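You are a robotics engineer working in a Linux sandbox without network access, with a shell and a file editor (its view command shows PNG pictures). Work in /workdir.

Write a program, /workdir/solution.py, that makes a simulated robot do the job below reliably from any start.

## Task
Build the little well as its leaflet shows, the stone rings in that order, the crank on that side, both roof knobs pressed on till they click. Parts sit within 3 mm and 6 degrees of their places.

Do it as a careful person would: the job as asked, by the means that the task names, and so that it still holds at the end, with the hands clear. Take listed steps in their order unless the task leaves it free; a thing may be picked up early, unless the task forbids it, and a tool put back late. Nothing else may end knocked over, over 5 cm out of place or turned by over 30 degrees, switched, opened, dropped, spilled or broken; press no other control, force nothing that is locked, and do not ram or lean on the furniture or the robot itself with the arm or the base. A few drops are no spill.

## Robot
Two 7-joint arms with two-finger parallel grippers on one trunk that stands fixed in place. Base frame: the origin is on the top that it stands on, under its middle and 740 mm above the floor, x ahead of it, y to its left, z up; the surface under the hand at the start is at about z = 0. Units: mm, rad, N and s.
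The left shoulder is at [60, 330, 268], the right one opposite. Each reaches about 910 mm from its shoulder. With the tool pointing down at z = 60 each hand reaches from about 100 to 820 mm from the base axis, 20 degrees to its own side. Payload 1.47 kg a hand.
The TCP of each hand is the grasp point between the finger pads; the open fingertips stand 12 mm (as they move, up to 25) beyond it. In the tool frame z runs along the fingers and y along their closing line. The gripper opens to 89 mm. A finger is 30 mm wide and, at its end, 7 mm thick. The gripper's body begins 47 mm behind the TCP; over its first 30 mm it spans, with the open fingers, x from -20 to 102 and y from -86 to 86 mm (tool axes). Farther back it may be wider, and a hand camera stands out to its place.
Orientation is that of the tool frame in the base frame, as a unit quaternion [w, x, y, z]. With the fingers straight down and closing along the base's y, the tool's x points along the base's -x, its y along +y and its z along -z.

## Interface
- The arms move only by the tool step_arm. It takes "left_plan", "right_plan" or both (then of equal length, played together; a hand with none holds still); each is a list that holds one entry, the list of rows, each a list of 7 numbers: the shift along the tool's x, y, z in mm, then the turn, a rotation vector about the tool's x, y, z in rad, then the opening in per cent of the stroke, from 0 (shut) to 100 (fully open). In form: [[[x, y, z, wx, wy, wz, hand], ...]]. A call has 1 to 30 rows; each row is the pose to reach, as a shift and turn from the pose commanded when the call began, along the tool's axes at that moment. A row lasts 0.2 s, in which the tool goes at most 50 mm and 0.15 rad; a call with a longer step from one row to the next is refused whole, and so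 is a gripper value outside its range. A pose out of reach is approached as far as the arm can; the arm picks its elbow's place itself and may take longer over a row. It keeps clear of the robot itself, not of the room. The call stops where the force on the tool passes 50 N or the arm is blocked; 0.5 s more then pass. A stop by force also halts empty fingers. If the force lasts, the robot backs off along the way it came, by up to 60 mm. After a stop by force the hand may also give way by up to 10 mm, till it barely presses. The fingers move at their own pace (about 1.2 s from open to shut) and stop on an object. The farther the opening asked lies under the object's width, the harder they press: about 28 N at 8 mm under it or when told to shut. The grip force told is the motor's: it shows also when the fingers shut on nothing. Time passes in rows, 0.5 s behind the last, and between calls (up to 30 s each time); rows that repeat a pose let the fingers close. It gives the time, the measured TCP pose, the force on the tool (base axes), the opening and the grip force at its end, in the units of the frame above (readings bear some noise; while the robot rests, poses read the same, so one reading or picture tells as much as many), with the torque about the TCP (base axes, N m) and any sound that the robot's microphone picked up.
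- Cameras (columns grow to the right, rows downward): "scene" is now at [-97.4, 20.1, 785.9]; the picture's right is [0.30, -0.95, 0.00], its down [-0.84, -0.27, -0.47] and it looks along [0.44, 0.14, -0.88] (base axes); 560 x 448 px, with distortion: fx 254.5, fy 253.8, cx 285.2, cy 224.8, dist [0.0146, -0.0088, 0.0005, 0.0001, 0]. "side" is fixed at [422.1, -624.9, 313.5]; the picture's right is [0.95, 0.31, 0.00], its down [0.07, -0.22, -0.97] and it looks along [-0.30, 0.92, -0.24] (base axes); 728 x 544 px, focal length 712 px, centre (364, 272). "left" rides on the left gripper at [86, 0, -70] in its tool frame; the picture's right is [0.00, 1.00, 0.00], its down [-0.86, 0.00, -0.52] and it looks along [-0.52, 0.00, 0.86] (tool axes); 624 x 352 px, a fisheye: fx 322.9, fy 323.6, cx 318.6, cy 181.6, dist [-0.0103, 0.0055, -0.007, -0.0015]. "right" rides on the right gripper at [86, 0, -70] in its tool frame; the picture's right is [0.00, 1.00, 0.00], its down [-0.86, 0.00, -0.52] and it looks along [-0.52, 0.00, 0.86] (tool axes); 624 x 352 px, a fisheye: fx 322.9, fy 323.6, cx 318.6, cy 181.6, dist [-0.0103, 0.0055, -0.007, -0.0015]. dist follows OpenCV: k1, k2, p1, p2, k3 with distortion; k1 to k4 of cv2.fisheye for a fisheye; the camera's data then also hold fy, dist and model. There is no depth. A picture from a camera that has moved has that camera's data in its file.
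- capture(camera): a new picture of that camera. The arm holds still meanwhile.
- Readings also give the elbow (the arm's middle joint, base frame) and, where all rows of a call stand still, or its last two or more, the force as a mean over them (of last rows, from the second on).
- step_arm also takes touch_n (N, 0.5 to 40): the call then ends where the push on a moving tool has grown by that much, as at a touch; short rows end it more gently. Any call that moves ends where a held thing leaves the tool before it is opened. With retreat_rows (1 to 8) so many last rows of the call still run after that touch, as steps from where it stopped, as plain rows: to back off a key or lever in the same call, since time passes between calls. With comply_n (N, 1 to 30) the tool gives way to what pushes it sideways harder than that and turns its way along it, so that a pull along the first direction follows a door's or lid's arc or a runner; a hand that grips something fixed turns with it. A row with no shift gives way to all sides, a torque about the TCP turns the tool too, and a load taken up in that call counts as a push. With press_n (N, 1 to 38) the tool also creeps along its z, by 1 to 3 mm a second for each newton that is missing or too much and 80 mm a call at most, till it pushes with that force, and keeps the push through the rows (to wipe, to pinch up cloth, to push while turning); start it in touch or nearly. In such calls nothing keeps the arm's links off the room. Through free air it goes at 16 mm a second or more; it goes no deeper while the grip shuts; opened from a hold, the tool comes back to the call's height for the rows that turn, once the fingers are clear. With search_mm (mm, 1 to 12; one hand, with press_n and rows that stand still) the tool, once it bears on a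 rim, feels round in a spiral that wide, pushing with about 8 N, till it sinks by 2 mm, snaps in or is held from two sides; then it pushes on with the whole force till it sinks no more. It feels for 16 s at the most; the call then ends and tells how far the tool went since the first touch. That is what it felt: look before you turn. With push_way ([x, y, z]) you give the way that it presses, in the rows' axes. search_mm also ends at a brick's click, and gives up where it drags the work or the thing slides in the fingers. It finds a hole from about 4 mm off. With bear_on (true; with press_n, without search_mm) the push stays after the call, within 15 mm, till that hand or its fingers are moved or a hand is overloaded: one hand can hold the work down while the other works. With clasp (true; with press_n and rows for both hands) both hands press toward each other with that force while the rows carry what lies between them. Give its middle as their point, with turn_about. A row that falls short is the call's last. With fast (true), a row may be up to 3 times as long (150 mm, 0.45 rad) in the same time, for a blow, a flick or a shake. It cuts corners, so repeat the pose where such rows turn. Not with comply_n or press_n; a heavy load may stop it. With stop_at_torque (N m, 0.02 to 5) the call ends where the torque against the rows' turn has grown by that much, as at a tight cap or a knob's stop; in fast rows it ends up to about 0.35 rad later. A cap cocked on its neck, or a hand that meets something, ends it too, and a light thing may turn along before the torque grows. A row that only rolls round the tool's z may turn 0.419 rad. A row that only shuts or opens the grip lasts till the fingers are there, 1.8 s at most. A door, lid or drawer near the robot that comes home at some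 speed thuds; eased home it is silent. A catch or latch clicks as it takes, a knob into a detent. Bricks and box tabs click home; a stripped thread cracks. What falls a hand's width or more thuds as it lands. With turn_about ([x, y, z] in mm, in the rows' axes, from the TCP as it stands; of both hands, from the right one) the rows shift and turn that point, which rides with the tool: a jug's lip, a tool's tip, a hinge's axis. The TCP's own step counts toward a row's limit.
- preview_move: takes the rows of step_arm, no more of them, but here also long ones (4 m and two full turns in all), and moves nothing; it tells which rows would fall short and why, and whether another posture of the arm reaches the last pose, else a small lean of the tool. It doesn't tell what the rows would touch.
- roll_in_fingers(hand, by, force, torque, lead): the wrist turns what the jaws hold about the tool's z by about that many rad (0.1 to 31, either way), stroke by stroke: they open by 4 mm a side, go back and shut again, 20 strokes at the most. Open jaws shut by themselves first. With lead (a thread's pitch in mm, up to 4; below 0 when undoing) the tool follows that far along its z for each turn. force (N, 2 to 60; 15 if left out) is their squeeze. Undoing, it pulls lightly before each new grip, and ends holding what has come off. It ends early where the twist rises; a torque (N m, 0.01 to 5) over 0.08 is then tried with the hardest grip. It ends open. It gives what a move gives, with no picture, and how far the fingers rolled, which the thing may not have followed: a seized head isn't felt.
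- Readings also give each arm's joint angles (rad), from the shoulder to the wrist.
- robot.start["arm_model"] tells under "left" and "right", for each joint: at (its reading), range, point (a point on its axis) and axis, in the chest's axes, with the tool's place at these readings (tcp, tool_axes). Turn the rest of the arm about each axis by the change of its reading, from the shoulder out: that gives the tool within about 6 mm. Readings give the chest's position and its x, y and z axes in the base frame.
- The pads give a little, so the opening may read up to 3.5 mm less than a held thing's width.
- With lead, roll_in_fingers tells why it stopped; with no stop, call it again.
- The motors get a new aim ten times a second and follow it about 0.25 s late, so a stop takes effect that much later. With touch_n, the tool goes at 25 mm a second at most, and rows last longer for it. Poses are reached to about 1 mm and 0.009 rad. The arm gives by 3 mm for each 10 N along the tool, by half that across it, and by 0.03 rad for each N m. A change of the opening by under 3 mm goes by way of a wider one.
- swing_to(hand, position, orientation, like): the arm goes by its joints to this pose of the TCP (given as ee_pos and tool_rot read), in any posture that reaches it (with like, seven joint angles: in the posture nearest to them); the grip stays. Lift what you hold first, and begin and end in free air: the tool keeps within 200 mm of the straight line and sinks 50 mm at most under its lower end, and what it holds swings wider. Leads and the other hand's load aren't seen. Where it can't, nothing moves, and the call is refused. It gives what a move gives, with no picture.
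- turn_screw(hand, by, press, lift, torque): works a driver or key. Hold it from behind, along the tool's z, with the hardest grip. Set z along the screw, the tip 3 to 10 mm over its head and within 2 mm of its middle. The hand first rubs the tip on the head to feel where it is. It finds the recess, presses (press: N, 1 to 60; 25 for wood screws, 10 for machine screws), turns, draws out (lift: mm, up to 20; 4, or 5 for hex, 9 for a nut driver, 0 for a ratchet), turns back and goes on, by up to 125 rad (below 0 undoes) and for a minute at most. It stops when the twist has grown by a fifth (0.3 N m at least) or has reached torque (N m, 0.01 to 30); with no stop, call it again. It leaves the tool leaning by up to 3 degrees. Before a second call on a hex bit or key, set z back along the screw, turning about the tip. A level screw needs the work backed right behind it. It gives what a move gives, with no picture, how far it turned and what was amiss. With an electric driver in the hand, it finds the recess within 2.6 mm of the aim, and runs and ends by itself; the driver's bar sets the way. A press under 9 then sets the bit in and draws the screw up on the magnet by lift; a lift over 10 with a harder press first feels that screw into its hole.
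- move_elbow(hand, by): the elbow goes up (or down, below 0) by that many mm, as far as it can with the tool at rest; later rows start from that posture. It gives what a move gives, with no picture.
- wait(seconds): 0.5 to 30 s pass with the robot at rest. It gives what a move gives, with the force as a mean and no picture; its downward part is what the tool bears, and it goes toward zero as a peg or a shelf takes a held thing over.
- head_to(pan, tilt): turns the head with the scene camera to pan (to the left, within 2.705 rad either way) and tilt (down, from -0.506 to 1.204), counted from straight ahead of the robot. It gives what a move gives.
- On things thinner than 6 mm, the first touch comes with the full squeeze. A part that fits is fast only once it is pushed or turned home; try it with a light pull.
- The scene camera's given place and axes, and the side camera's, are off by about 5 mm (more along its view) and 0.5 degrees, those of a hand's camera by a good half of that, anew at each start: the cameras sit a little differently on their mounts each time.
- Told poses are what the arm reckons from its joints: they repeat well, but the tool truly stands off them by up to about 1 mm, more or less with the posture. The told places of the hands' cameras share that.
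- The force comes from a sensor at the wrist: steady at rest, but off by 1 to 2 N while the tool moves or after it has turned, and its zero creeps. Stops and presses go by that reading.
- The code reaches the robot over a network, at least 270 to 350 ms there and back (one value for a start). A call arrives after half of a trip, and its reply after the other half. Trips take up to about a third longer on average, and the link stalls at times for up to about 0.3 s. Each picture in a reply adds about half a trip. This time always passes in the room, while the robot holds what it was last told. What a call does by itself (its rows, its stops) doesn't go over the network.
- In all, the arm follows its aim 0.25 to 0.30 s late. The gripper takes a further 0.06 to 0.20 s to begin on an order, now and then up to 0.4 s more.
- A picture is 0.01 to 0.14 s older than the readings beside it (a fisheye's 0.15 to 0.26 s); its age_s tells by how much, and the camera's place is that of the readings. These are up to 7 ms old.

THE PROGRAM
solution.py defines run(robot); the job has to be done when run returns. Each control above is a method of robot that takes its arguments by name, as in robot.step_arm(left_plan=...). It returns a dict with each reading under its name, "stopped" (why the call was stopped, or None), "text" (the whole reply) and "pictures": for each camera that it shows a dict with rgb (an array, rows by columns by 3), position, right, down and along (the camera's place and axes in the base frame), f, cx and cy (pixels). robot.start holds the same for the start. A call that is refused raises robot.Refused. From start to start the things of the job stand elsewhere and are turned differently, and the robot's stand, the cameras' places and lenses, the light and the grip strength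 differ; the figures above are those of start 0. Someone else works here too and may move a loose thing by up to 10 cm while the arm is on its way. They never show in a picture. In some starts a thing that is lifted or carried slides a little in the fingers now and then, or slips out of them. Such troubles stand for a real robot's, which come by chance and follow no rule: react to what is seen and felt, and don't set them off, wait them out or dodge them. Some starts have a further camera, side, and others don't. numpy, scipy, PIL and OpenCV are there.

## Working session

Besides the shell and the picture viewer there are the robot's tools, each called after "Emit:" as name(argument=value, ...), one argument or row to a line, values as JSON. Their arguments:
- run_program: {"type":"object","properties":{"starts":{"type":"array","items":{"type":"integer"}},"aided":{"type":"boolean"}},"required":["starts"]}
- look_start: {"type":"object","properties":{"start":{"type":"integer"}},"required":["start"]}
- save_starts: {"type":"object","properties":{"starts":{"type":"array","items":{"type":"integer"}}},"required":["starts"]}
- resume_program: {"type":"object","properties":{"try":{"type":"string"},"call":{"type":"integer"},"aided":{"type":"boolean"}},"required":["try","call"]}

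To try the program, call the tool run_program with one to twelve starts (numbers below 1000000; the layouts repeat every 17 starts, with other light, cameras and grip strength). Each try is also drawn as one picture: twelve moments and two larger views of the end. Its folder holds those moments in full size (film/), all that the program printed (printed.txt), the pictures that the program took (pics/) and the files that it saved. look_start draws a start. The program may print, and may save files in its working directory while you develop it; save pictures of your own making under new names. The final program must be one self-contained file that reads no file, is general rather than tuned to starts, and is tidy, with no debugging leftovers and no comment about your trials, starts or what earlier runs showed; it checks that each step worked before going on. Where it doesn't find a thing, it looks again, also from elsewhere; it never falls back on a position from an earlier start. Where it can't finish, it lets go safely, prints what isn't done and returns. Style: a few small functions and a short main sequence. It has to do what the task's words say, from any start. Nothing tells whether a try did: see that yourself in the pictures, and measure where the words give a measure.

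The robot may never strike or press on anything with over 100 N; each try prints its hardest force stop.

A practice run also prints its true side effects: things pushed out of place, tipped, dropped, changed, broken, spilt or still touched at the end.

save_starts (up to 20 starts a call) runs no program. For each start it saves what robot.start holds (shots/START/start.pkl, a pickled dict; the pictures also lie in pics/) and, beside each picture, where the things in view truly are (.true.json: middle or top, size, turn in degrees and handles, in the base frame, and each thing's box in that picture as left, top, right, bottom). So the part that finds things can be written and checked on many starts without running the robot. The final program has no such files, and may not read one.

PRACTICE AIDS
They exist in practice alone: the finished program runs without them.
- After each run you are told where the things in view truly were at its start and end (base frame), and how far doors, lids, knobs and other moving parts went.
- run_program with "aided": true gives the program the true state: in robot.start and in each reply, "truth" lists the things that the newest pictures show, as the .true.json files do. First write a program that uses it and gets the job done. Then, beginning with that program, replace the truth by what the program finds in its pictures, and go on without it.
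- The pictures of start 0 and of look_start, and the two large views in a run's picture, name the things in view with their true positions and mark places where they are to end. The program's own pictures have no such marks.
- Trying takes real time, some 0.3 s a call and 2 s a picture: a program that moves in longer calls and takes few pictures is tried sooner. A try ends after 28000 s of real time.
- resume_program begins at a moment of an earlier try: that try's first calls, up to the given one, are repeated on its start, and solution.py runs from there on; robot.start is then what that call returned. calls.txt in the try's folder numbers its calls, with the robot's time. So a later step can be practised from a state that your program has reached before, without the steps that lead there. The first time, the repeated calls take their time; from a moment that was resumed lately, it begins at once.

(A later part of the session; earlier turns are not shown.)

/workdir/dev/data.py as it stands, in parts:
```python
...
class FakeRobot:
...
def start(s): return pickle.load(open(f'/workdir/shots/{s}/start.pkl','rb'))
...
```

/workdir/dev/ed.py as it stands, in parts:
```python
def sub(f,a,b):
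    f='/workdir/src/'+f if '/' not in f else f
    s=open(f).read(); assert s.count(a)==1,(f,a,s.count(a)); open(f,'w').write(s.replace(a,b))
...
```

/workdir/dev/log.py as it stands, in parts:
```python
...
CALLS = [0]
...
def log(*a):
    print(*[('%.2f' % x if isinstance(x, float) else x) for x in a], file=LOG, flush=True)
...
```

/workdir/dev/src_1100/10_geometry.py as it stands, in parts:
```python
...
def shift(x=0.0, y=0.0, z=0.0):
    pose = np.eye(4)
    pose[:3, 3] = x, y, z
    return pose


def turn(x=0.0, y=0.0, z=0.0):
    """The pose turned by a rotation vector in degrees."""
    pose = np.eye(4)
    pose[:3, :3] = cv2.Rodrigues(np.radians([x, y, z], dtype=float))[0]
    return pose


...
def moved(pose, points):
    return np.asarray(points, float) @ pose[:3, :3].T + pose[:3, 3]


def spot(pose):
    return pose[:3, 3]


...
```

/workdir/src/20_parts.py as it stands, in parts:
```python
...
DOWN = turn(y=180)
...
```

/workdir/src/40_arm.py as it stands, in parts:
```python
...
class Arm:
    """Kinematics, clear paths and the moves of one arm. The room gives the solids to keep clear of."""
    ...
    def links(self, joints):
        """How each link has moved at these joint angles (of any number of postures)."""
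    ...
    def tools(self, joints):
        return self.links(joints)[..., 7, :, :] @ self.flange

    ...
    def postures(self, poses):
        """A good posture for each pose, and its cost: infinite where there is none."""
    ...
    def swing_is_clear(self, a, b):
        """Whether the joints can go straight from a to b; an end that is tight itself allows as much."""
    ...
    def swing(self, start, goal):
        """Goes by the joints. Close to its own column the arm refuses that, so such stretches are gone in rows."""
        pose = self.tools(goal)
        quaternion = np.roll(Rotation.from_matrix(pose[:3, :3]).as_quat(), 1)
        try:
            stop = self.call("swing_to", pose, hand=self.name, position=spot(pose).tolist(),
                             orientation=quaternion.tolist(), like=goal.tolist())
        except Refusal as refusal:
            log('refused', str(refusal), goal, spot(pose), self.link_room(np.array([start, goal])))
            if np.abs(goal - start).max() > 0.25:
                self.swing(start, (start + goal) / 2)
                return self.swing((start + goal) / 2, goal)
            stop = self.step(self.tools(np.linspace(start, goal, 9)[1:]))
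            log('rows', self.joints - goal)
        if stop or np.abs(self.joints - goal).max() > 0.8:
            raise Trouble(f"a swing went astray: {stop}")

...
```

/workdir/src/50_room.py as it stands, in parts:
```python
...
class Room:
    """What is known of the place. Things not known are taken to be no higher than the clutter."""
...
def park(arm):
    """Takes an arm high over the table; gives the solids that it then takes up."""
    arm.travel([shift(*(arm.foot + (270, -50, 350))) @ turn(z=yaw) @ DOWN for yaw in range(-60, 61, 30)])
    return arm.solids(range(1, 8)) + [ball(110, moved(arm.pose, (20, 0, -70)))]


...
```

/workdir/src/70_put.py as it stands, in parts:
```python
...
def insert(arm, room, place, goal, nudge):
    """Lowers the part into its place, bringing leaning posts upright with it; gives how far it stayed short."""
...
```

```bash
cd /workdir; cat runs/034*/log.txt | wc -l; cat runs/034*/log.txt | grep '!!!\|refus' | cut -c1-260
```

```text
596
goal [-0.19 -1.65  0.16  2.79  0.24  1.46 -0.12] change [ 0.13 -0.4  -0.05  0.19  0.03  0.03 -0.97] dev [ 0.55  0.05 -0.13  0.   -0.4  -0.02  0.46] !!! room 66 None
goal [ 0.69 -1.24  0.01  2.28 -0.07  1.77  0.31] change [ 0.07 -0.47  0.08  0.21 -0.03  0.09 -0.06] dev [ 0.69  0.46 -0.14 -0.26  2.87 -3.42 -2.61] !!! room 131 None
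goal [ 0.32 -0.    0.5   1.76  0.2   1.73 -1.79] change [ 0.27  0.41  0.08 -0.34  0.08  0.15 -0.01] dev [-0.1  -0.    0.09  0.    0.    0.   -0.  ] !!! room 171 None
goal [ 0.22 -0.12  0.47  1.55  0.05  2.07 -0.25] change [ 0.04 -0.05 -0.1  -0.11 -0.08  0.17  0.77] dev [-0.1  -0.01  0.09  0.    0.01  0.   -0.01] !!! room 172 None
goal [-0.92 -0.86  0.41  2.43 -0.22  1.84 -1.95] change [-0.   -0.12 -0.08  0.22 -0.12 -0.1  -1.16] dev [ 0.08  0.02 -0.05 -0.   -0.02  0.01  0.05] !!! room 58 None
goal [ 0.25 -0.18  0.47  2.05 -0.04  1.33 -1.03] change [ 0.05 -0.09  0.01  0.11 -0.02 -0.07 -1.17] dev [ 0.06  0.   -0.05  0.   -0.01  0.    0.01] !!! room 172 None
goal [ 0.26  0.06 -0.15  1.92  0.58  1.27 -1.07] change [-0.21  0.2  -0.04 -0.4  -0.34  0.45  1.23] dev [ 0.06  0.   -0.06 -0.    0.    0.    0.  ] !!! room 122 None
goal [ 0.06  0.27 -0.19  1.52  0.24  1.73  0.16] change [-0.26  0.2   0.02 -0.39 -0.35  0.45  1.23] dev [ 0.06 -0.   -0.07  0.01  0.01 -0.   -0.01] !!! room 161 None
goal [-0.09 -0.08 -0.34  1.58 -0.08  2.04 -0.66] change [ 0.07 -0.27 -0.11  0.22  0.02 -0.07 -1.04] dev [-0.12  0.    0.11  0.    0.01 -0.   -0.01] !!! room 171 None
goal [ 0.7  -0.15  0.24  2.08 -0.19  1.52 -0.45] change [ 0.07  0.16 -0.05 -0.13 -0.35 -0.02 -0.22] dev [-0.08  0.    0.07 -0.01  0.01  0.   -0.02] !!! room 165 None
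goal [ 0.75  0.01  0.21  1.95 -0.53  1.5  -0.68] change [ 0.13  0.15 -0.11 -0.12 -0.35 -0.02 -0.22] dev [-0.13  0.    0.13 -0.    0.    0.   -0.  ] !!! room 158 None
goal [ 0.46 -0.14 -0.04  2.17  0.81  0.99  1.8 ] change [-0.01  0.22 -0.08  0.06  0.31 -0.35  0.52] dev [-0.08  0.    0.07 -0.01  0.    0.01 -0.  ] !!! room 169 None
goal [ 1.57 -0.26 -0.23  1.94 -0.4   1.71 -1.13] change [ 0.09 -0.17 -0.3  -0.05 -0.26 -0.01 -1.49] dev [-0.07  0.    0.05  0.    0.01 -0.01 -0.01] !!! room 62 None
goal [ 1.65 -0.43 -0.53  1.89 -0.66  1.7  -2.62] change [ 0.16 -0.17 -0.35 -0.06 -0.27 -0.   -1.48] dev [-0.09  0.02  0.06  0.    0.03 -0.02 -0.03] !!! room 158 None
goal [ 1.59 -0.35 -0.49  1.92 -0.14  1.74 -1.37] change [ 0.02  0.06 -0.02  0.03  0.49  0.06  1.28] dev [-0.07  0.01  0.05 -0.    0.02 -0.   -0.02] !!! room 172 None
goal [ 1.61 -0.29 -0.51  1.95  0.34  1.79 -0.09] change [ 0.09  0.05 -0.07  0.03  0.47  0.06  1.3 ] dev [-0.07  0.01  0.06 -0.    0.02  0.01 -0.02] !!! room 172 None
goal [ 1.42 -0.63 -0.38  2.23 -0.04  1.69  0.79] change [-0.11 -0.35  0.08  0.29 -0.4  -0.11  0.9 ] dev [-0.08  0.02  0.05  0.    0.03 -0.   -0.04] !!! room 139 None
goal [ 1.31 -0.98 -0.29  2.52 -0.44  1.57  1.68] change [-0.03 -0.37  0.03  0.29 -0.43 -0.11  0.93] dev [-0.09  0.02  0.05  0.01  0.04 -0.03 -0.05] !!! room 100 None
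goal [ 1.19 -1.34 -0.21  2.81 -0.85  1.46  2.58] change [-0.02 -0.37  0.03  0.28 -0.45 -0.08  0.95] dev [-0.1   0.02  0.03  0.01  0.05 -0.07 -0.05] !!! room 81 None
goal [ 0.8  -0.95 -0.28  2.5  -0.57  1.41  2.5 ] change [-0.29  0.37 -0.1  -0.32  0.23  0.02 -0.02] dev [-0.08  0.01  0.04  0.01  0.05 -0.04 -0.05] !!! room 91 None
goal [ 0.26 -0.2   0.18  1.88  0.21  1.49 -0.85] change [ 0.51  0.02 -0.05 -0.22  0.11  0.34 -1.39] dev [-0.07 -0.    0.05  0.    0.01  0.   -0.01] !!! room 172 None
goal [-0.26 -0.14 -0.2   1.65  0.04  1.84 -1.83] change [-0.21  0.12 -0.28 -0.12 -0.01 -0.   -1.23] dev [ 0.1  -0.   -0.1   0.   -0.01 -0.    0.01] !!! room 172 None
goal [-0.19 -1.65  0.16  2.79  0.24  1.46 -0.12] change [ 0.13 -0.39 -0.05  0.18  0.03  0.03 -0.98] dev [ 0.54  0.05 -0.13  0.   -0.39 -0.02  0.46] !!! room 66 None
goal [ 0.69 -1.24  0.01  2.28 -0.07  1.77  0.31] change [ 0.07 -0.47  0.07  0.21 -0.03  0.08 -0.07] dev [ 0.68  0.46 -0.14 -0.26  2.88 -3.42 -2.61] !!! room 131 None
goal [ 0.04  0.04 -0.2   1.55  0.09  1.52  0.75] change [-0.25  0.12  0.04 -0.07 -0.38  0.46  0.43] dev [ 0.12  0.   -0.13  0.    0.01 -0.   -0.01] !!! room 172 None
goal [ 0.29 -0.12 -0.02  1.79 -0.2   1.72  1.61] change [ 0.42 -0.28  0.21  0.3   0.1  -0.24  0.43] dev [-0.1  -0.    0.09  0.    0.01 -0.   -0.01] !!! room 171 None
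goal [ 0.89 -1.24  0.23  2.2  -0.29  2.14  2.47] change [ 0.43 -0.4   0.01  0.07 -0.29  0.18  1.  ] dev [ 0.5   0.1  -0.07 -0.03 -0.07  0.14  0.42] !!! room 92 None
goal [ 1.45 -1.09 -0.01  2.3  -0.4   2.02  1.53] change [ 0.06  0.05 -0.17  0.13 -0.05 -0.26 -1.36] dev [-0.1  -0.    0.03  0.01  0.03 -0.03 -0.07] !!! room 84 None
goal [ 1.51 -1.05 -0.18  2.42 -0.46  1.76  0.17] change [ 0.16  0.05 -0.2   0.12 -0.08 -0.23 -1.3 ] dev [-0.07  0.01  0.03  0.    0.03 -0.02 -0.04] !!! room 88 None
goal [ 1.02 -0.28 -0.64  1.87 -0.65  2.02 -1.37] change [-0.24  0.32 -0.1  -0.41 -0.07  0.42  0.63] dev [-0.06  0.01  0.05  0.    0.01 -0.01 -0.01] !!! room 171 None
goal [ 0.94 -0.36 -0.34  1.91 -0.45  1.83 -0.04] change [-0.02 -0.09  0.25  0.03  0.19 -0.17  1.34] dev [-0.06  0.01  0.04  0.    0.02 -0.01 -0.02] !!! room 172 None
goal [ 0.91 -0.53  0.17  1.97 -0.07  1.49  2.65] change [-0.   -0.08  0.25  0.03  0.19 -0.17  1.35] dev [-0.06 -0.01  0.04  0.    0.02 -0.   -0.02] !!! room 172 None
goal [ 1.98 -0.76 -0.09  2.26 -0.64  2.25 -1.69] change [-0.46  0.23 -0.02 -0.25  0.11 -0.08  1.05] dev [-0.06  0.    0.03  0.01  0.01 -0.03 -0.03] !!! room 61 None
goal [ 1.52 -0.53 -0.11  2.02 -0.54  2.17 -0.63] change [-0.4   0.23 -0.05 -0.25  0.1  -0.06  1.09] dev [-0.08  0.    0.05  0.    0.01 -0.02 -0.03] !!! room 107 None
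goal [ 0.59 -0.07 -0.15  1.53 -0.32  2.    1.48] change [-0.45  0.23 -0.02 -0.24  0.1  -0.08  1.05] dev [ 0.11 -0.   -0.1   0.   -0.01 -0.    0.01] !!! room 171 None
goal [ 0.04 -0.09  0.5   1.89  0.19  1.36  0.57] change [-0.    0.25  0.12 -0.09 -0.11 -0.21 -0.72] dev [ 0.1   0.01 -0.1  -0.   -0.01  0.    0.  ] !!! room 172 None
goal [ 0.22 -0.05  0.16  1.75  0.02  1.51 -1.61] change [ 0.37  0.11  0.04 -0.23 -0.18 -0.   -0.14] dev [-0.16  0.    0.16 -0.    0.    0.   -0.01] !!! room 172 None
goal [ 0.25  0.01  0.15  1.6  -0.1   1.72 -0.65] change [-0.3  -0.05 -0.08  0.08  0.07  0.2   1.1 ] dev [ 0.11  0.   -0.11 -0.   -0.    0.   -0.  ] !!! room 171 None
goal [-0.05 -0.04  0.07  1.68 -0.03  1.92  0.45] change [-0.41 -0.05  0.03  0.08  0.07  0.2   1.1 ] dev [ 0.21  0.   -0.2   0.   -0.01  0.    0.01] !!! room 172 None
goal [ 1.09  0.26 -0.52  1.34  0.29  2.04 -2.42] change [-0.16  0.33  0.05 -0.29  0.17  0.02  0.1 ] dev [ 0.06  0.01 -0.08 -0.01  0.01  0.01 -0.02] !!! room 171 None
goal [ 1.15  0.11 -0.4   1.57  0.04  1.75 -2.23] change [-0.   -0.16  0.2   0.24 -0.27 -0.3   0.21] dev [-0.06  0.    0.06 -0.   -0.    0.    0.01] !!! room 171 None
goal [-0.19 -1.65  0.16  2.79  0.24  1.46 -0.12] change [ 0.12 -0.39 -0.05  0.18  0.04  0.03 -0.98] dev [ 0.55  0.05 -0.13  0.   -0.39 -0.02  0.46] !!! room 66 None
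goal [ 0.69 -1.24  0.01  2.28 -0.07  1.77  0.31] change [ 0.07 -0.47  0.07  0.21 -0.03  0.09 -0.06] dev [ 0.69  0.46 -0.14 -0.26  2.88 -3.42 -2.61] !!! room 131 None
goal [ 1.17 -0.69 -0.12  2.22  1.43 -0.78 -2.32] change [-0.04  0.03 -0.    0.08 -0.48  0.28  0.01] dev [-0.07  0.01  0.04 -0.01  0.04  0.04 -0.  ] !!! room 171 None
goal [ 1.03 -0.62 -0.11  2.35  0.52 -0.2  -2.34] change [-0.03  0.03 -0.02  0.06 -0.45  0.27 -0.04] dev [ 0.    0.01  0.03 -0.03  0.17  0.   -0.16] !!! room 170 None
goal [ 1.05 -0.17 -0.51  2.12 -0.66  1.38  0.18] change [ 0.21  0.16 -0.26 -0.25  0.31  0.23  1.28] dev [-0.07  0.01  0.06  0.    0.01 -0.01 -0.01] !!! room 153 None
goal [ 1.21 -0.   -0.72  1.87 -0.34  1.59  1.45] change [ 0.23  0.16 -0.28 -0.25  0.31  0.22  1.28] dev [-0.33  0.    0.33 -0.    0.   -0.    0.  ] !!! room 166 None
goal [ 1.37  0.16 -0.93  1.62 -0.02  1.81  2.72] change [ 0.49  0.16 -0.54 -0.25  0.32  0.22  1.27] dev [-0.07 -0.02  0.08  0.   -0.02 -0.    0.01] !!! room 172 None
goal [ 0.98 -0.3  -0.57  1.81 -0.14  1.93  2.67] change [-0.31 -0.44  0.28  0.19 -0.1   0.12 -0.07] dev [-0.07  0.01  0.06  0.    0.01 -0.   -0.02] !!! room 172 None
goal [ 0.67 -0.74 -0.29  2.   -0.24  2.06  2.6 ] change [-0.24 -0.45  0.22  0.19 -0.11  0.13 -0.05] dev [-0.1   0.01  0.05  0.    0.02 -0.02 -0.06] !!! room 141 None
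goal [ 0.3  -1.13 -0.16  2.4  -0.44  1.86  1.89] change [-0.02  0.06 -0.16  0.21 -0.11 -0.31 -0.6 ] dev [-0.07  0.01  0.02  0.01  0.02 -0.03 -0.05] !!! room 71 None
goal [ 0.85 -0.07  0.19  2.03  0.15  1.59  2.66] change [ 0.17 -0.02  0.04  0.21  0.11 -0.09  1.21] dev [-0.11 -0.01  0.11  0.    0.01 -0.   -0.  ] !!! room 153 None
goal [ 0.54 -0.08  0.22  2.01  0.01  1.58  1.37] change [-0.2  -0.   -0.07 -0.02 -0.14 -0.01 -1.29] dev [ 0.09  0.   -0.09  0.   -0.01 -0.    0.01] !!! room 153 None
goal [ 0.14 -0.08  0.09  1.96 -0.27  1.56 -1.2 ] change [-0.19 -0.   -0.08 -0.02 -0.14 -0.01 -1.28] dev [ 0.09 -0.   -0.09  0.   -0.    0.    0.  ] !!! room 172 None
goal [ 0.61 -1.05 -0.27  2.33 -0.51  1.97  1.08] change [-0.06 -0.18  0.02 -0.03  0.33  0.05  0.35] dev [-0.07  0.01  0.02  0.01  0.02 -0.03 -0.05] !!! room 115 None
goal [ 0.54 -1.23 -0.25  2.3  -0.18  2.02  1.43] change [ 0.   -0.2  -0.   -0.04  0.32  0.08  0.4 ] dev [-0.08  0.02  0.02  0.    0.02 -0.01 -0.06] !!! room 63 None
goal [ 0.22 -0.04  0.17  1.92 -0.02  1.4   0.01] change [ 0.39  0.16  0.02 -0.06 -0.14  0.09  1.18] dev [-0.11 -0.    0.11  0.01  0.01 -0.   -0.01] !!! room 172 None
goal [ 1.05  0.02  0.05  1.63 -0.52  2.05 -2.34] change [ 0.27  0.29  0.02 -0.19 -0.18  0.17 -1.18] dev [-0.1   0.    0.11 -0.   -0.    0.   -0.  ] !!! room 149 None
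goal [ 0.72 -0.03  0.11  1.71 -0.36  2.03 -0.99] change [-0.22 -0.06 -0.05  0.08  0.16 -0.01  1.35] dev [ 0.06 -0.   -0.06  0.   -0.    0.    0.  ] !!! room 148 None
goal [ 0.5  -0.09  0.06  1.79 -0.2   2.02  0.36] change [-0.29 -0.06  0.01  0.08  0.16 -0.01  1.35] dev [ 0.1   0.   -0.1  -0.   -0.01  0.    0.01] !!! room 172 None
goal [ 0.7   0.01 -0.01  2.   -0.12  0.9   1.33] change [ 0.15  0.17 -0.01 -0.08 -0.18 -0.27  1.03] dev [-0.14 -0.    0.14  0.   -0.   -0.    0.  ] !!! room 171 None
goal [ 0.42  0.08  0.    1.68 -0.04  1.89  0.4 ] change [ 0.    0.24  0.22 -0.21  0.03  0.29  0.02] dev [ 0.1  -0.   -0.1   0.    0.01 -0.   -0.01] !!! room 172 None
goal [ 0.45  0.27 -0.04  1.26  0.1   2.04  0.63] change [-0.06  0.19  0.06 -0.42  0.13  0.15  0.24] dev [ 0.05 -0.   -0.07  0.    0.01 -0.   -0.01] !!! room 170 None
goal [0.37 0.09 0.04 1.23 0.23 2.1  1.3 ] change [-0.05 -0.36  0.06  0.39 -0.01 -0.09  0.44] dev [ 0.1  -0.   -0.11 -0.    0.01 -0.   -0.  ] !!! room 167 None
goal [ 1.33 -0.21 -0.    1.69  0.01  1.9  -1.51] change [ 0.4   0.13  0.02 -0.18  0.03  0.21 -1.27] dev [-0.09 -0.    0.08  0.    0.01 -0.   -0.01] !!! room 165 None
goal [ 0.53  0.   -0.11  1.73 -0.35  1.7   0.65] change [ 0.5  -0.38  0.14  0.43  0.09 -0.31 -1.18] dev [-0.14 -0.    0.14  0.   -0.01 -0.    0.  ] !!! room 171 None
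goal [ 0.58 -0.12 -0.18  1.62 -0.08  1.93  1.94] change [-0.09  0.29 -0.23 -0.38 -0.    0.33  0.31] dev [-0.12 -0.    0.1   0.01  0.01 -0.01 -0.01] !!! room 172 None
goal [ 0.23 -0.2  -0.02  1.82 -0.18  1.81 -0.18] change [-0.15 -0.43 -0.23  0.43  0.01 -0.27 -0.18] dev [-0.06  0.    0.05 -0.    0.01 -0.   -0.01] !!! room 171 None
goal [ 0.89 -0.06 -0.43  2.05 -0.64  1.71 -2.79] change [ 0.33  0.11  0.01  0.05 -0.27 -0.25 -0.59] dev [-0.15 -0.    0.15  0.    0.01 -0.01 -0.  ] !!! room 154 None
goal [ 0.67 -0.17 -0.51  2.    0.09  1.63 -0.  ] change [ 0.05  0.44  0.01 -0.28 -0.06  0.34  0.47] dev [-0.08  0.01  0.07 -0.    0.01  0.   -0.01] !!! room 171 None
goal [ 0.59 -1.5  -0.06  2.75 -0.29  1.54  2.58] change [ 0.42 -0.08 -0.01  0.18 -0.31 -0.17  0.05] dev [-0.08  0.    0.02  0.    0.05 -0.02 -0.06] !!! room 46 None
goal [ 1.4  -1.66 -0.07  3.1  -0.9   1.19  2.67] change [ 0.4  -0.07 -0.    0.17 -0.3  -0.18  0.04] dev [-0.08  0.    0.04  0.01  0.06 -0.06 -0.05] !!! room 30 None
goal [ 1.32 -1.3  -0.06  2.86 -0.64  1.3   1.2 ] change [-0.01  0.36 -0.02 -0.24  0.19  0.17 -1.42] dev [-0.06 -0.    0.03  0.01  0.04 -0.03 -0.04] !!! room 26 None
goal [ 1.48 -0.36 -0.92  1.62  0.03  1.84 -0.32] change [-0.18  0.3  -0.29 -0.28  0.18 -0.08  0.79] dev [-0.07  0.03  0.03 -0.    0.03  0.   -0.03] !!! room 172 None
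goal [ 1.04 -0.54 -0.75  1.95 -0.04  1.62  0.44] change [-0.36 -0.21  0.14  0.33 -0.1  -0.23  0.8 ] dev [-0.07  0.03  0.04 -0.    0.04  0.   -0.04] !!! room 172 None
goal [ 0.32 -0.96 -0.47  2.6  -0.25  1.16  2.04] change [-0.41 -0.18  0.17  0.33 -0.07 -0.23  0.76] dev [-0.06  0.03  0.04  0.    0.05 -0.01 -0.05] !!! room 135 None
goal [ 0.63 -0.96 -0.28  2.61 -0.14  1.25  1.75] change [ 0.37 -0.03  0.15  0.    0.05  0.1  -0.23] dev [-0.07  0.01  0.05  0.01  0.05 -0.01 -0.05] !!! room 111 None
goal [ 1.38 -1.02  0.01  2.61 -0.04  1.44  1.28] change [ 0.43 -0.03  0.11 -0.    0.01  0.1  -0.19] dev [-0.06 -0.    0.04  0.    0.04  0.   -0.04] !!! room 76 None
```

```bash
cd /workdir/dev; export OMP_NUM_THREADS=1 OPENBLAS_NUM_THREADS=1; cat > z5.py <<'P'
from rec import *
import re
arm=Arm(FakeRobot(start(103)),'left',Room())
rows=[]
for f in glob.glob('../runs/03[234]_start*/log.txt'):
    prev=None
    for l in open(f):
        v=[np.array(x.split(),float) for x in re.findall(r'\[([^\]]*)\]',l)]
        g=v[0]
        if 'change' in l: c,d=v[1],v[2]
        else:
            d=v[1]; c=g-prev if prev is not None else 0*g
        prev=g+d
        rows.append((g,c,d))
def info(g):
    L=arm.links(g); w=moved(L[5],arm.pivots[5]); f=spot(arm.tools(g)@shift(z=-200))
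    r=lambda p:(p-arm.foot)[:2]@[np.cos(g[0]),np.sin(g[0])]
    return r(w),w[2],r(f),norm((w-arm.foot)[:2])
out=[]
for g,c,d in rows:
    if g[1]<-1.0: out.append((info(g)[0],'%s chg j2 %.2f  w %.0f z %.0f flange %.0f |w| %.0f  from w %.0f dev %.2f %s'%(g,c[1],*info(g),info(g-c)[0],abs(d).max(),'!!!'*bool(abs(d).max()>0.3))))
for _,s in sorted(out)[:75]: print(s)
print(len(out))
P
python3 z5.py
```

```text
[ 1.95 -1.03 -0.38  2.19 -0.39  2.02 -1.82] chg j2 0.34  w -129 z 649 flange -195 |w| 147  from w -32 dev 0.05 
[ 1.38 -1.02  0.01  2.61 -0.04  1.44  1.28] chg j2 -0.03  w -114 z 537 flange -189 |w| 122  from w -14 dev 0.06 
[-0.56 -1.44 -0.31  2.57  0.23  1.8   1.48] chg j2 -0.30  w -87 z 560 flange -33 |w| 93  from w 43 dev 0.00 
[ 1.51 -1.05 -0.18  2.42 -0.46  1.76  0.17] chg j2 0.05  w -81 z 599 flange -150 |w| 108  from w -52 dev 0.07 
[ 0.89 -1.24  0.23  2.2  -0.29  2.14  2.47] chg j2 -0.40  w -78 z 663 flange -69 |w| 90  from w 5 dev 0.50 !!!
[ 1.05 -1.11  0.14  2.36 -0.31  1.78 -2.52] chg j2 -0.43  w -72 z 624 flange -97 |w| 77  from w -25 dev 0.00 
[ 1.51 -1.19 -0.44  2.81  0.08  0.56 -2.72] chg j2 -0.03  w -72 z 465 flange -147 |w| 132  from w 31 dev 0.03 
[ 0.71 -1.24  0.31  2.72 -0.14  1.6   1.72] chg j2 -0.37  w -69 z 509 flange -46 |w| 107  from w -6 dev 0.00 
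[ 1.32 -1.3  -0.06  2.86 -0.64  1.3   1.2 ] chg j2 0.36  w -58 z 478 flange -126 |w| 74  from w -27 dev 0.06 
[ 1.45 -1.09 -0.01  2.3  -0.4   2.02  1.53] chg j2 0.05  w -55 z 643 flange -115 |w| 58  from w -28 dev 0.10 
[ 0.59 -1.51  0.28  2.81 -0.41  1.58  0.72] chg j2 -0.67  w -53 z 495 flange 0 |w| 68  from w 185 dev 0.08 
[ 0.64 -1.33  0.17  2.53  0.31  1.6  -1.68] chg j2 -0.24  w -46 z 581 flange -36 |w| 56  from w 36 dev 0.04 
[ 0.41 -1.65  0.16  2.79  0.24  1.46 -0.12] chg j2 0.00  w -40 z 508 flange 15 |w| 42  from w -27 dev 0.01 
[ 0.62 -1.5   0.19  2.79 -0.09  1.47 -2.28] chg j2 -0.81  w -37 z 506 flange -4 |w| 50  from w 159 dev 0.02 
[ 0.68 -1.08  0.17  2.48 -0.31  1.63 -2.51] chg j2 -0.48  w -35 z 583 flange -4 |w| 104  from w 190 dev 0.01 
[ 2.23 -1.37 -0.11  2.46 -0.6   2.13 -2.54] chg j2 -0.39  w -33 z 603 flange -89 |w| 37  from w -117 dev 0.04 
[-0.59 -1.02 -0.19  2.33 -0.13  1.7   2.45] chg j2 -0.04  w -29 z 624 flange -7 |w| 109  from w 35 dev 0.00 
[ 1.4  -1.66 -0.07  3.1  -0.9   1.19  2.67] chg j2 -0.07  w -28 z 415 flange -107 |w| 34  from w 4 dev 0.08 
[ 0.11 -1.65  0.16  2.79  0.24  1.46 -0.12] chg j2 0.00  w -25 z 508 flange 60 |w| 42  from w -4 dev 0.02 
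[-0.37 -1.18 -0.17  2.31 -0.29  1.84  0.39] chg j2 -0.40  w -23 z 640 flange 24 |w| 65  from w 159 dev 0.01 
[-0.15 -1.1  -0.47  2.26  0.13  2.13 -0.29] chg j2 -0.18  w -22 z 620 flange 51 |w| 168  from w 124 dev 0.01 
[-0.17 -1.35 -0.06  2.4   0.3   1.87  2.53] chg j2 -0.06  w -22 z 620 flange 63 |w| 26  from w 11 dev 0.05 
[ 1.87 -1.18 -0.14  2.16 -0.37  2.2  -2.53] chg j2 -0.38  w -21 z 680 flange -94 |w| 54  from w -129 dev 0.01 
[ 0.66 -1.27  0.08  2.52 -0.22  1.52 -1.33] chg j2 -0.20  w -15 z 586 flange 14 |w| 44  from w -36 dev 0.01 
[ 0.01 -1.51 -0.15  2.65 -0.39  1.3  -2.21] chg j2 -0.19  w -10 z 549 flange 78 |w| 43  from w 26 dev 0.03 
[ 1.19 -1.34 -0.21  2.81 -0.85  1.46  2.58] chg j2 -0.37  w -8 z 493 flange -47 |w| 77  from w -44 dev 0.10 
[ 0.55 -1.09  0.3   2.9   1.15  0.68  0.67] chg j2 -0.03  w -5 z 436 flange 50 |w| 127  from w 23 dev 0.01 
[ 0.69 -1.24  0.01  2.28 -0.07  1.77  0.31] chg j2 -0.47  w -4 z 653 flange 16 |w| 5  from w 68 dev 3.42 !!!
[ 0.69 -1.24  0.01  2.28 -0.07  1.77  0.31] chg j2 -0.47  w -4 z 653 flange 16 |w| 5  from w 68 dev 3.42 !!!
[ 0.69 -1.24  0.01  2.28 -0.07  1.77  0.31] chg j2 -0.47  w -4 z 653 flange 16 |w| 5  from w 72 dev 3.42 !!!
[ 0.69 -1.24  0.01  2.28 -0.07  1.77  0.31] chg j2 -0.94  w -4 z 653 flange 16 |w| 5  from w 174 dev 3.37 !!!
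[-0.12 -1.17 -0.29  2.3  -0.41  1.7  -0.71] chg j2 -0.35  w -3 z 633 flange 70 |w| 105  from w 118 dev 0.00 
[-0.19 -1.65  0.16  2.79  0.24  1.46  0.03] chg j2 -1.17  w -2 z 508 flange 84 |w| 42  from w 201 dev 0.52 !!!
[-0.19 -1.65  0.16  2.79  0.24  1.46  0.18] chg j2 -1.17  w -2 z 508 flange 84 |w| 42  from w 201 dev 0.48 !!!
[-0.19 -1.65  0.16  2.79  0.24  1.46  0.38] chg j2 -1.17  w -2 z 508 flange 84 |w| 42  from w 205 dev 0.43 !!!
[-0.19 -1.65  0.16  2.79  0.24  1.46  0.68] chg j2 -1.17  w -2 z 508 flange 84 |w| 42  from w 200 dev 0.43 !!!
[-0.19 -1.65  0.16  2.79  0.24  1.46  0.68] chg j2 0.01  w -2 z 508 flange 84 |w| 42  from w -5 dev 0.00 
[-0.19 -1.65  0.16  2.79  0.24  1.46  1.48] chg j2 0.00  w -2 z 508 flange 84 |w| 42  from w -2 dev 0.00 
[-0.19 -1.65  0.16  2.79  0.24  1.46  2.28] chg j2 0.00  w -2 z 508 flange 84 |w| 42  from w -2 dev 0.04 
[-0.19 -1.65  0.16  2.79  0.24  1.46 -0.12] chg j2 -0.05  w -2 z 508 flange 84 |w| 42  from w -7 dev 0.02 
[-0.19 -1.65  0.16  2.79  0.24  1.46 -0.12] chg j2 -0.15  w -2 z 508 flange 84 |w| 42  from w 25 dev 0.02 
[-0.19 -1.65  0.16  2.79  0.24  1.46 -0.12] chg j2 -0.39  w -2 z 508 flange 84 |w| 42  from w 78 dev 0.54 !!!
[-0.19 -1.65  0.16  2.79  0.24  1.46 -0.12] chg j2 -0.39  w -2 z 508 flange 84 |w| 42  from w 78 dev 0.55 !!!
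[-0.19 -1.65  0.16  2.79  0.24  1.46 -0.12] chg j2 -0.40  w -2 z 508 flange 84 |w| 42  from w 80 dev 0.55 !!!
[-0.19 -1.65  0.16  2.79  0.24  1.46 -0.12] chg j2 -1.17  w -2 z 508 flange 84 |w| 42  from w 201 dev 0.55 !!!
[-0.19 -1.65  0.16  2.79  0.24  1.46 -0.12] chg j2 -1.17  w -2 z 508 flange 84 |w| 42  from w 204 dev 0.55 !!!
[-0.19 -1.65  0.16  2.79  0.24  1.46 -0.12] chg j2 0.00  w -2 z 508 flange 84 |w| 42  from w 39 dev 0.02 
[-0.19 -1.65  0.16  2.79  0.24  1.46 -0.62] chg j2 -1.17  w -2 z 508 flange 84 |w| 42  from w 201 dev 0.50 !!!
[ 0.63 -1.48 -0.02  2.56 -0.12  1.41 -0.15] chg j2 -0.20  w -1 z 577 flange 30 |w| 22  from w -14 dev 0.02 
[ 0.35 -1.18 -0.01  2.19 -0.34  2.18  2.53] chg j2 -0.46  w 1 z 676 flange 73 |w| 4  from w 146 dev 0.04 
[ 1.42 -1.07 -0.32  2.2  -0.17  1.96 -1.5 ] chg j2 0.11  w 1 z 654 flange -68 |w| 123  from w -20 dev 0.03 
[-0.03 -1.35 -0.19  2.5  -0.48  1.57  2.59] chg j2 -0.64  w 2 z 588 flange 86 |w| 61  from w 186 dev 0.07 
[ 0.99 -1.58 -0.07  2.92 -0.59  1.37  2.63] chg j2 -0.08  w 4 z 471 flange -15 |w| 26  from w 17 dev 0.00 
[ 0.18 -1.42 -0.06  2.57  0.02  1.71  2.54] chg j2 -0.08  w 6 z 574 flange 85 |w| 18  from w -22 dev 0.01 
[ 0.36 -1.01  0.34  2.48  0.4   1.41  1.04] chg j2 -0.80  w 6 z 564 flange 54 |w| 149  from w 266 dev 0.00 
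[ 0.31 -1.05  0.38  2.53 -0.34  1.51 -1.55] chg j2 -0.67  w 10 z 548 flange 83 |w| 150  from w 291 dev 0.04 
[ 0.27 -1.29  0.13  2.56  0.08  1.73  2.13] chg j2 -0.06  w 11 z 573 flange 79 |w| 54  from w -71 dev 0.01 
[ 0.27 -1.14  0.35  2.57  0.22  1.55 -0.83] chg j2 -0.44  w 12 z 546 flange 76 |w| 129  from w 65 dev 0.03 
[-0.16 -1.24  0.1   2.33  0.09  1.67  2.47] chg j2 -0.21  w 18 z 638 flange 103 |w| 36  from w 83 dev 0.01 
[ 0.59 -1.5  -0.06  2.75 -0.29  1.54  2.58] chg j2 -0.08  w 19 z 522 flange 63 |w| 19  from w 4 dev 0.08 
[ 0.43 -1.06  0.28  2.74  0.84  1.07  1.31] chg j2 -0.03  w 20 z 488 flange 68 |w| 135  from w 49 dev 0.00 
[ 0.09 -1.52  0.34  2.93  0.36  1.18  0.35] chg j2 -0.36  w 23 z 455 flange 109 |w| 75  from w 109 dev 0.01 
[-0.49 -1.65  0.16  2.79  0.24  1.46 -0.12] chg j2 0.00  w 23 z 508 flange 79 |w| 42  from w -40 dev 0.01 
[-0.19 -1.07 -0.15  2.22  0.01  2.1   0.3 ] chg j2 0.15  w 23 z 662 flange 90 |w| 73  from w 28 dev 0.01 
[ 0.16 -1.32  0.1   2.61 -0.09  1.42 -1.51] chg j2 -0.19  w 25 z 560 flange 110 |w| 47  from w 6 dev 0.00 
[-0.24 -1.5   0.18  2.72  0.23  1.45  0.25] chg j2 -0.14  w 27 z 527 flange 110 |w| 48  from w 56 dev 0.01 
[ 0.15 -1.22 -0.18  2.31  0.05  2.09 -0.86] chg j2 0.15  w 27 z 640 flange 96 |w| 65  from w 47 dev 0.00 
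[ 1.12 -1.16 -0.45  2.78  0.01  0.74 -2.18] chg j2 -0.03  w 29 z 471 flange -5 |w| 139  from w 123 dev 0.01 
[ 0.27 -1.16  0.33  2.73  0.4   1.3   0.24] chg j2 0.36  w 33 z 498 flange 98 |w| 123  from w 21 dev 0.01 
[-0.08 -1.35 -0.01  2.65 -0.14  1.32 -0.99] chg j2 0.17  w 34 z 550 flange 121 |w| 35  from w -10 dev 0.02 
[ 0.49 -1.09  0.05  2.47  0.3   1.51 -0.48] chg j2 -0.24  w 34 z 591 flange 70 |w| 87  from w 137 dev 0.00 
[-0.79 -1.65  0.16  2.79  0.24  1.46 -0.12] chg j2 0.00  w 39 z 508 flange 46 |w| 42  from w 23 dev 0.01 
[-0.09 -1.14 -0.14  2.37  0.14  1.69  1.86] chg j2 -0.30  w 42 z 623 flange 126 |w| 70  from w 88 dev 0.02 
[ 1.1  -1.08 -0.5   2.72  0.02  0.75 -1.96] chg j2 0.11  w 44 z 478 flange 17 |w| 160  from w -76 dev 0.00 
[ 0.17 -1.2  -0.19  2.35 -0.28  1.76  1.9 ] chg j2 -0.85  w 45 z 628 flange 129 |w| 71  from w 176 dev 0.00 
127
```

```bash
cd /workdir; python3 - <<'P'
import sys; sys.path.insert(0,'dev')
from ed import *
sub('src/40_arm.py','''        """Goes by the joints. Close to its own column the arm refuses that, so such stretches are gone in rows."""
        pose = self.tools(goal)
''','''        """Goes by the joints. Close to its own column the arm refuses that, so such stretches are gone in rows.

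        With the wrist over the shoulder the arm keeps to the asked posture only in short swings."""
        pose, middle, span = self.tools(goal), (start + goal) / 2, np.abs(goal - start)
        if span[:6].max() > 0.16 and norm((moved(self.links(goal)[5], self.pivots[5]) - self.foot)[:2]) < 140:
            self.swing(start, middle)
            return self.swing(middle, goal)
''')
sub('src/40_arm.py','''            if np.abs(goal - start).max() > 0.25:
                self.swing(start, (start + goal) / 2)
                return self.swing((start + goal) / 2, goal)
''','''            if span.max() > 0.25:
                self.swing(start, middle)
                return self.swing(middle, goal)
''')
sub('src/40_arm.py','''        if stop or np.abs(self.joints - goal).max() > 0.8:''','''        if np.abs(self.joints - goal).max() > 0.15 + 0.2 * (abs(goal[1]) < 0.15): log('DEVIATION', goal, 'change', goal - start, 'dev', self.joints - goal)
        if stop or np.abs(self.joints - goal).max() > 0.8:''')
P
cat > dev/probe_like.py <<'P'
def run(robot):
    room = Room()
    arm = Arm(robot, "left", room)
    room.wall, room.clutter = 800, 200
    room.idle_arm = park(Arm(robot, "right", room))
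    def legs(goal):
        n = CALLS[0]
        try: arm.swing(arm.joints, goal)
        except Trouble as e: log('TROUBLE', e)
        log('goal', goal, 'w %.0f' % w(goal), 'legs', CALLS[0] - n)
    w = lambda j: norm((moved(arm.links(j)[5], arm.pivots[5]) - arm.foot)[:2])
    G = np.array([0.69, -1.24, 0.01, 2.28, -0.07, 1.77, 0.31]); F = G - [0.1, -0.94, 0.17, 0.42, -0.05, 0.17, -0.15]
    A = np.array([-0.59, -0.48, 0.32, 2.23, 0.15, 1.37, 2.81]); B = np.array([-0.19, -1.65, 0.16, 2.79, 0.24, 1.46, -0.12])
    for j in (A, B, A, F, G): legs(j)
    dice = np.random.default_rng(int(1000 * abs(robot.start['right_ee_pos'][0]))); n = 0
    while n < 60:
        pose = shift(*dice.uniform((0, 100, 230), (400, 550, 450))) @ turn(*dice.normal(0, 20, 2)) @ turn(z=dice.uniform(0, 360)) @ DOWN
        joints, cost = arm.postures([pose])
        if np.isfinite(cost[0]) and (w(joints[0]) < 110 or n % 2 and w(joints[0]) < 200) and arm.swing_is_clear(arm.joints, joints[0]): legs(joints[0]); n += 1
P
./build.sh dev/log.py dev/probe_like.py
```

```text
(no output)
```

Emit:
run_program(
  starts=[103,86,69,52],
  aided=true,
)

```text
start 103: the program ran to its end; ended at 560 s after 381 calls; force stops 0; side effects: none; picture: runs/035_start103/film.png
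truly, at the start (base frame, mm): grey stone ring middle [269.0, 329.0, 6.0], turned 140.0 degrees; cream stone ring middle [81.0, 432.0, 6.0], turned -8.0 degrees; grey stone ring middle [398.0, 460.0, 6.0], turned -7.0 degrees; red stone ring middle [126.0, 646.0, 6.0], turned -107.0 degrees; well post middle [271.0, 723.0, 84.0], turned 176.0 degrees; well post middle [331.0, 719.0, 84.0], turned 176.0 degrees; windlass middle [429.0, 578.0, 6.0], turned -62.0 degrees; tie beam middle [257.0, 842.0, 5.0], turned 13.0 degrees; well roof middle [419.0, 812.0, 18.0], turned 8.0 degrees; toy pail middle [384.0, 322.0, 17.0], turned -105.0 degrees; roof knob middle [431.0, 704.0, 9.0], turned 125.0 degrees; roof knob middle [500.0, 475.0, 9.0], turned 139.0 degrees; gas ring middle [346.0, -40.0, 42.0], turned -90.0 degrees; burner crown middle [456.0, 125.0, 11.0], turned -20.0 degrees; pan support middle [301.0, 175.0, 25.0], turned 92.0 degrees; gas ring leaflet middle [630.0, -40.0, 133.0], turned -90.0 degrees
truly, at the end (base frame, mm): grey stone ring middle [269.0, 329.0, 6.0], turned 140.0 degrees; cream stone ring middle [81.0, 432.0, 6.0], turned -8.0 degrees; grey stone ring middle [398.0, 460.0, 6.0], turned -7.0 degrees; red stone ring middle [126.0, 646.0, 6.0], turned -107.0 degrees; well post middle [271.0, 723.0, 84.0], turned 176.0 degrees; well post middle [331.0, 719.0, 84.0], turned 176.0 degrees; windlass middle [429.0, 578.0, 6.0], turned -62.0 degrees; tie beam middle [257.0, 842.0, 5.0], turned 13.0 degrees; well roof middle [419.0, 812.0, 18.0], turned 8.0 degrees; toy pail middle [384.0, 322.0, 17.0], turned -105.0 degrees; roof knob middle [431.0, 704.0, 9.0], turned 125.0 degrees; roof knob middle [500.0, 475.0, 9.0], turned 139.0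 degrees; tall peg middle [370.0, -443.0, 62.0], turned 90.0 degrees; tall peg middle [282.0, -443.0, 62.0], turned 90.0 degrees; pan support middle [301.0, 175.0, 25.0], turned 92.0 degrees; short peg middle [326.0, -443.0, 41.0], turned 90.0 degrees

start 86: the program ran to its end; ended at 549 s after 366 calls; force stops 0; side effects: none; picture: runs/035_start86/film.png
truly, at the start (base frame, mm): grey stone ring middle [269.0, 329.0, 6.0], turned 140.0 degrees; cream stone ring middle [81.0, 432.0, 6.0], turned -8.0 degrees; grey stone ring middle [398.0, 460.0, 6.0], turned -7.0 degrees; red stone ring middle [126.0, 646.0, 6.0], turned -107.0 degrees; well post middle [271.0, 723.0, 84.0], turned 176.0 degrees; well post middle [331.0, 719.0, 84.0], turned 176.0 degrees; windlass middle [429.0, 578.0, 6.0], turned -62.0 degrees; tie beam middle [257.0, 842.0, 5.0], turned 13.0 degrees; well roof middle [419.0, 812.0, 18.0], turned 8.0 degrees; toy pail middle [384.0, 322.0, 17.0], turned -105.0 degrees; roof knob middle [431.0, 704.0, 9.0], turned 125.0 degrees; roof knob middle [500.0, 475.0, 9.0], turned 139.0 degrees; gas ring leaflet middle [630.0, -40.0, 133.0], turned -90.0 degrees; gas ring middle [346.0, -40.0, 42.0], turned -90.0 degrees; burner crown middle [456.0, 125.0, 11.0], turned -20.0 degrees; burner cap middle [456.0, 215.0, 7.0], turned 90.0 degrees
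truly, at the end (base frame, mm): grey stone ring middle [269.0, 329.0, 6.0], turned 140.0 degrees; cream stone ring middle [81.0, 432.0, 6.0], turned -8.0 degrees; grey stone ring middle [398.0, 460.0, 6.0], turned -7.0 degrees; red stone ring middle [126.0, 646.0, 6.0], turned -107.0 degrees; well post middle [271.0, 723.0, 84.0], turned 176.0 degrees; well post middle [331.0, 719.0, 84.0], turned 176.0 degrees; windlass middle [429.0, 578.0, 6.0], turned -62.0 degrees; tie beam middle [257.0, 842.0, 5.0], turned 13.0 degrees; well roof middle [419.0, 812.0, 18.0], turned 8.0 degrees; toy pail middle [384.0, 322.0, 17.0], turned -105.0 degrees; roof knob middle [431.0, 704.0, 9.0], turned 125.0 degrees; roof knob middle [500.0, 475.0, 9.0], turned 139.0 degrees; well base middle [286.0, 600.0, 30.0], turned -90.0 degrees; tall peg middle [370.0, -443.0, 62.0], turned 90.0 degrees; tall peg middle [282.0, -443.0, 62.0], turned 90.0 degrees; short peg middle [326.0, -443.0, 41.0], turned 90.0 degrees

start 69: the program ran to its end; ended at 599 s after 415 calls; force stops 0; side effects: none; picture: runs/035_start69/film.png
truly, at the start (base frame, mm): grey stone ring middle [268.0, 329.0, 6.0], turned 140.0 degrees; cream stone ring middle [81.0, 432.0, 6.0], turned -7.0 degrees; grey stone ring middle [398.0, 460.0, 6.0], turned -6.0 degrees; red stone ring middle [126.0, 646.0, 6.0], turned -107.0 degrees; well post middle [271.0, 723.0, 84.0], turned 176.0 degrees; well post middle [331.0, 719.0, 84.0], turned 176.0 degrees; windlass middle [429.0, 578.0, 6.0], turned -62.0 degrees; tie beam middle [257.0, 842.0, 5.0], turned 13.0 degrees; well roof middle [419.0, 812.0, 18.0], turned 8.0 degrees; toy pail middle [384.0, 322.0, 17.0], turned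 -105.0 degrees; roof knob middle [431.0, 704.0, 9.0], turned 125.0 degrees; roof knob middle [500.0, 475.0, 9.0], turned 139.0 degrees; gas ring middle [346.0, -40.0, 42.0], turned -90.0 degrees; burner crown middle [456.0, 125.0, 11.0], turned -20.0 degrees; pan support middle [301.0, 175.0, 25.0], turned 92.0 degrees; gas ring leaflet middle [630.0, -40.0, 133.0], turned -90.0 degrees
truly, at the end (base frame, mm): grey stone ring middle [268.0, 329.0, 6.0], turned 140.0 degrees; cream stone ring middle [81.0, 432.0, 6.0], turned -7.0 degrees; grey stone ring middle [398.0, 460.0, 6.0], turned -6.0 degrees; red stone ring middle [126.0, 646.0, 6.0], turned -107.0 degrees; well post middle [271.0, 723.0, 84.0], turned 176.0 degrees; well post middle [331.0, 719.0, 84.0], turned 176.0 degrees; windlass middle [429.0, 578.0, 6.0], turned -62.0 degrees; tie beam middle [257.0, 842.0, 5.0], turned 13.0 degrees; well roof middle [419.0, 812.0, 18.0], turned 8.0 degrees; toy pail middle [384.0, 322.0, 17.0], turned -105.0 degrees; roof knob middle [431.0, 704.0, 9.0], turned 125.0 degrees; roof knob middle [500.0, 475.0, 9.0], turned 139.0 degrees; tall peg middle [370.0, -443.0, 62.0], turned 90.0 degrees; tall peg middle [282.0, -443.0, 62.0], turned 90.0 degrees; short peg middle [326.0, -443.0, 41.0], turned 90.0 degrees; short peg middle [414.0, -443.0, 41.0], turned 90.0 degrees

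start 52: the program ran to its end; ended at 776 s after 528 calls; force stops 0; side effects: none; picture: runs/035_start52/film.png
truly, at the start (base frame, mm): grey stone ring middle [269.0, 329.0, 6.0], turned 140.0 degrees; cream stone ring middle [81.0, 432.0, 6.0], turned -8.0 degrees; grey stone ring middle [398.0, 460.0, 6.0], turned -7.0 degrees; red stone ring middle [126.0, 646.0, 6.0], turned -107.0 degrees; well post middle [271.0, 723.0, 84.0], turned 176.0 degrees; well post middle [331.0, 719.0, 84.0], turned 176.0 degrees; windlass middle [429.0, 578.0, 6.0], turned -62.0 degrees; tie beam middle [257.0, 842.0, 5.0], turned 13.0 degrees; well roof middle [419.0, 812.0, 18.0], turned 8.0 degrees; toy pail middle [384.0, 322.0, 17.0], turned -105.0 degrees; roof knob middle [431.0, 704.0, 9.0], turned 125.0 degrees; roof knob middle [500.0, 475.0, 9.0], turned 139.0 degrees; burner crown middle [456.0, 125.0, 11.0], turned -20.0 degrees; gas ring leaflet middle [630.0, -40.0, 133.0], turned -90.0 degrees; gas ring middle [346.0, -40.0, 42.0], turned -90.0 degrees; burner cap middle [456.0, 215.0, 7.0], turned 90.0 degrees
truly, at the end (base frame, mm): grey stone ring middle [269.0, 329.0, 6.0], turned 140.0 degrees; cream stone ring middle [81.0, 432.0, 6.0], turned -8.0 degrees; grey stone ring middle [398.0, 460.0, 6.0], turned -7.0 degrees; red stone ring middle [126.0, 646.0, 6.0], turned -107.0 degrees; well post middle [271.0, 723.0, 84.0], turned 176.0 degrees; well post middle [331.0, 719.0, 84.0], turned 176.0 degrees; windlass middle [429.0, 578.0, 6.0], turned -62.0 degrees; tie beam middle [257.0, 842.0, 5.0], turned 13.0 degrees; well roof middle [419.0, 812.0, 18.0], turned 8.0 degrees; toy pail middle [384.0, 322.0, 17.0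], turned -105.0 degrees; roof knob middle [431.0, 704.0, 9.0], turned 125.0 degrees; roof knob middle [500.0, 475.0, 9.0], turned 139.0 degrees; tall peg middle [370.0, -443.0, 62.0], turned 90.0 degrees; tall peg middle [282.0, -443.0, 62.0], turned 90.0 degrees; short peg middle [326.0, -443.0, 41.0], turned 90.0 degrees; short peg middle [414.0, -443.0, 41.0], turned 90.0 degrees
```

```bash
cd /workdir; cat runs/035*/log.txt | awk '/^goal/{n++; l+=$NF} END{print n, l}'; cat runs/035*/log.txt | grep -v '^goal' | cut -c1-260
```

```text
260 1686
refused the robot refused a move: it found no way there; nothing moved [-0.06 -1.42  0.23  2.55  0.63  2.17  0.9 ] [ 75.8  165.44 331.97] [64.37 42.34]
refused the robot refused a move: it found no way there; nothing moved [-0.06 -1.42  0.23  2.55  0.63  2.17  0.9 ] [ 75.8  165.44 331.97] [54.37 42.34]
refused the robot refused a move: it found no way there; nothing moved [-0.09 -1.39  0.24  2.52  0.61  2.2   1.05] [ 74.55 169.91 334.5 ] [54.37 47.59]
rows [ 0.04  0.01 -0.01  0.01 -0.01 -0.02  0.04]
refused the robot refused a move: it found no way there; nothing moved [-0.06 -1.42  0.23  2.55  0.63  2.17  0.9 ] [ 75.8  165.44 331.97] [47.59 42.34]
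rows [ 0.08  0.02 -0.01  0.01 -0.01 -0.05  0.06]
refused the robot refused a move: it found no way there; nothing moved [ 2.65 -1.2   0.29  2.29  0.25  2.67  1.7 ] [ 92.38 430.68 393.79] [40.15 36.43]
rows [ 0.05  0.01 -0.01  0.    0.02 -0.01  0.07]
refused the robot refused a move: it found no way there; nothing moved [ 2.77 -1.2   0.3   2.29  0.25  2.71  1.88] [113.21 428.08 396.14] [36.43 35.6 ]
rows [ 0.22  0.05 -0.09  0.02  0.13 -0.07  0.3 ]
DEVIATION [ 2.77 -1.2   0.3   2.29  0.25  2.71  1.88] change [ 0.12  0.    0.02  0.   -0.    0.04  0.18] dev [ 0.22  0.05 -0.09  0.02  0.13 -0.07  0.3 ]
```

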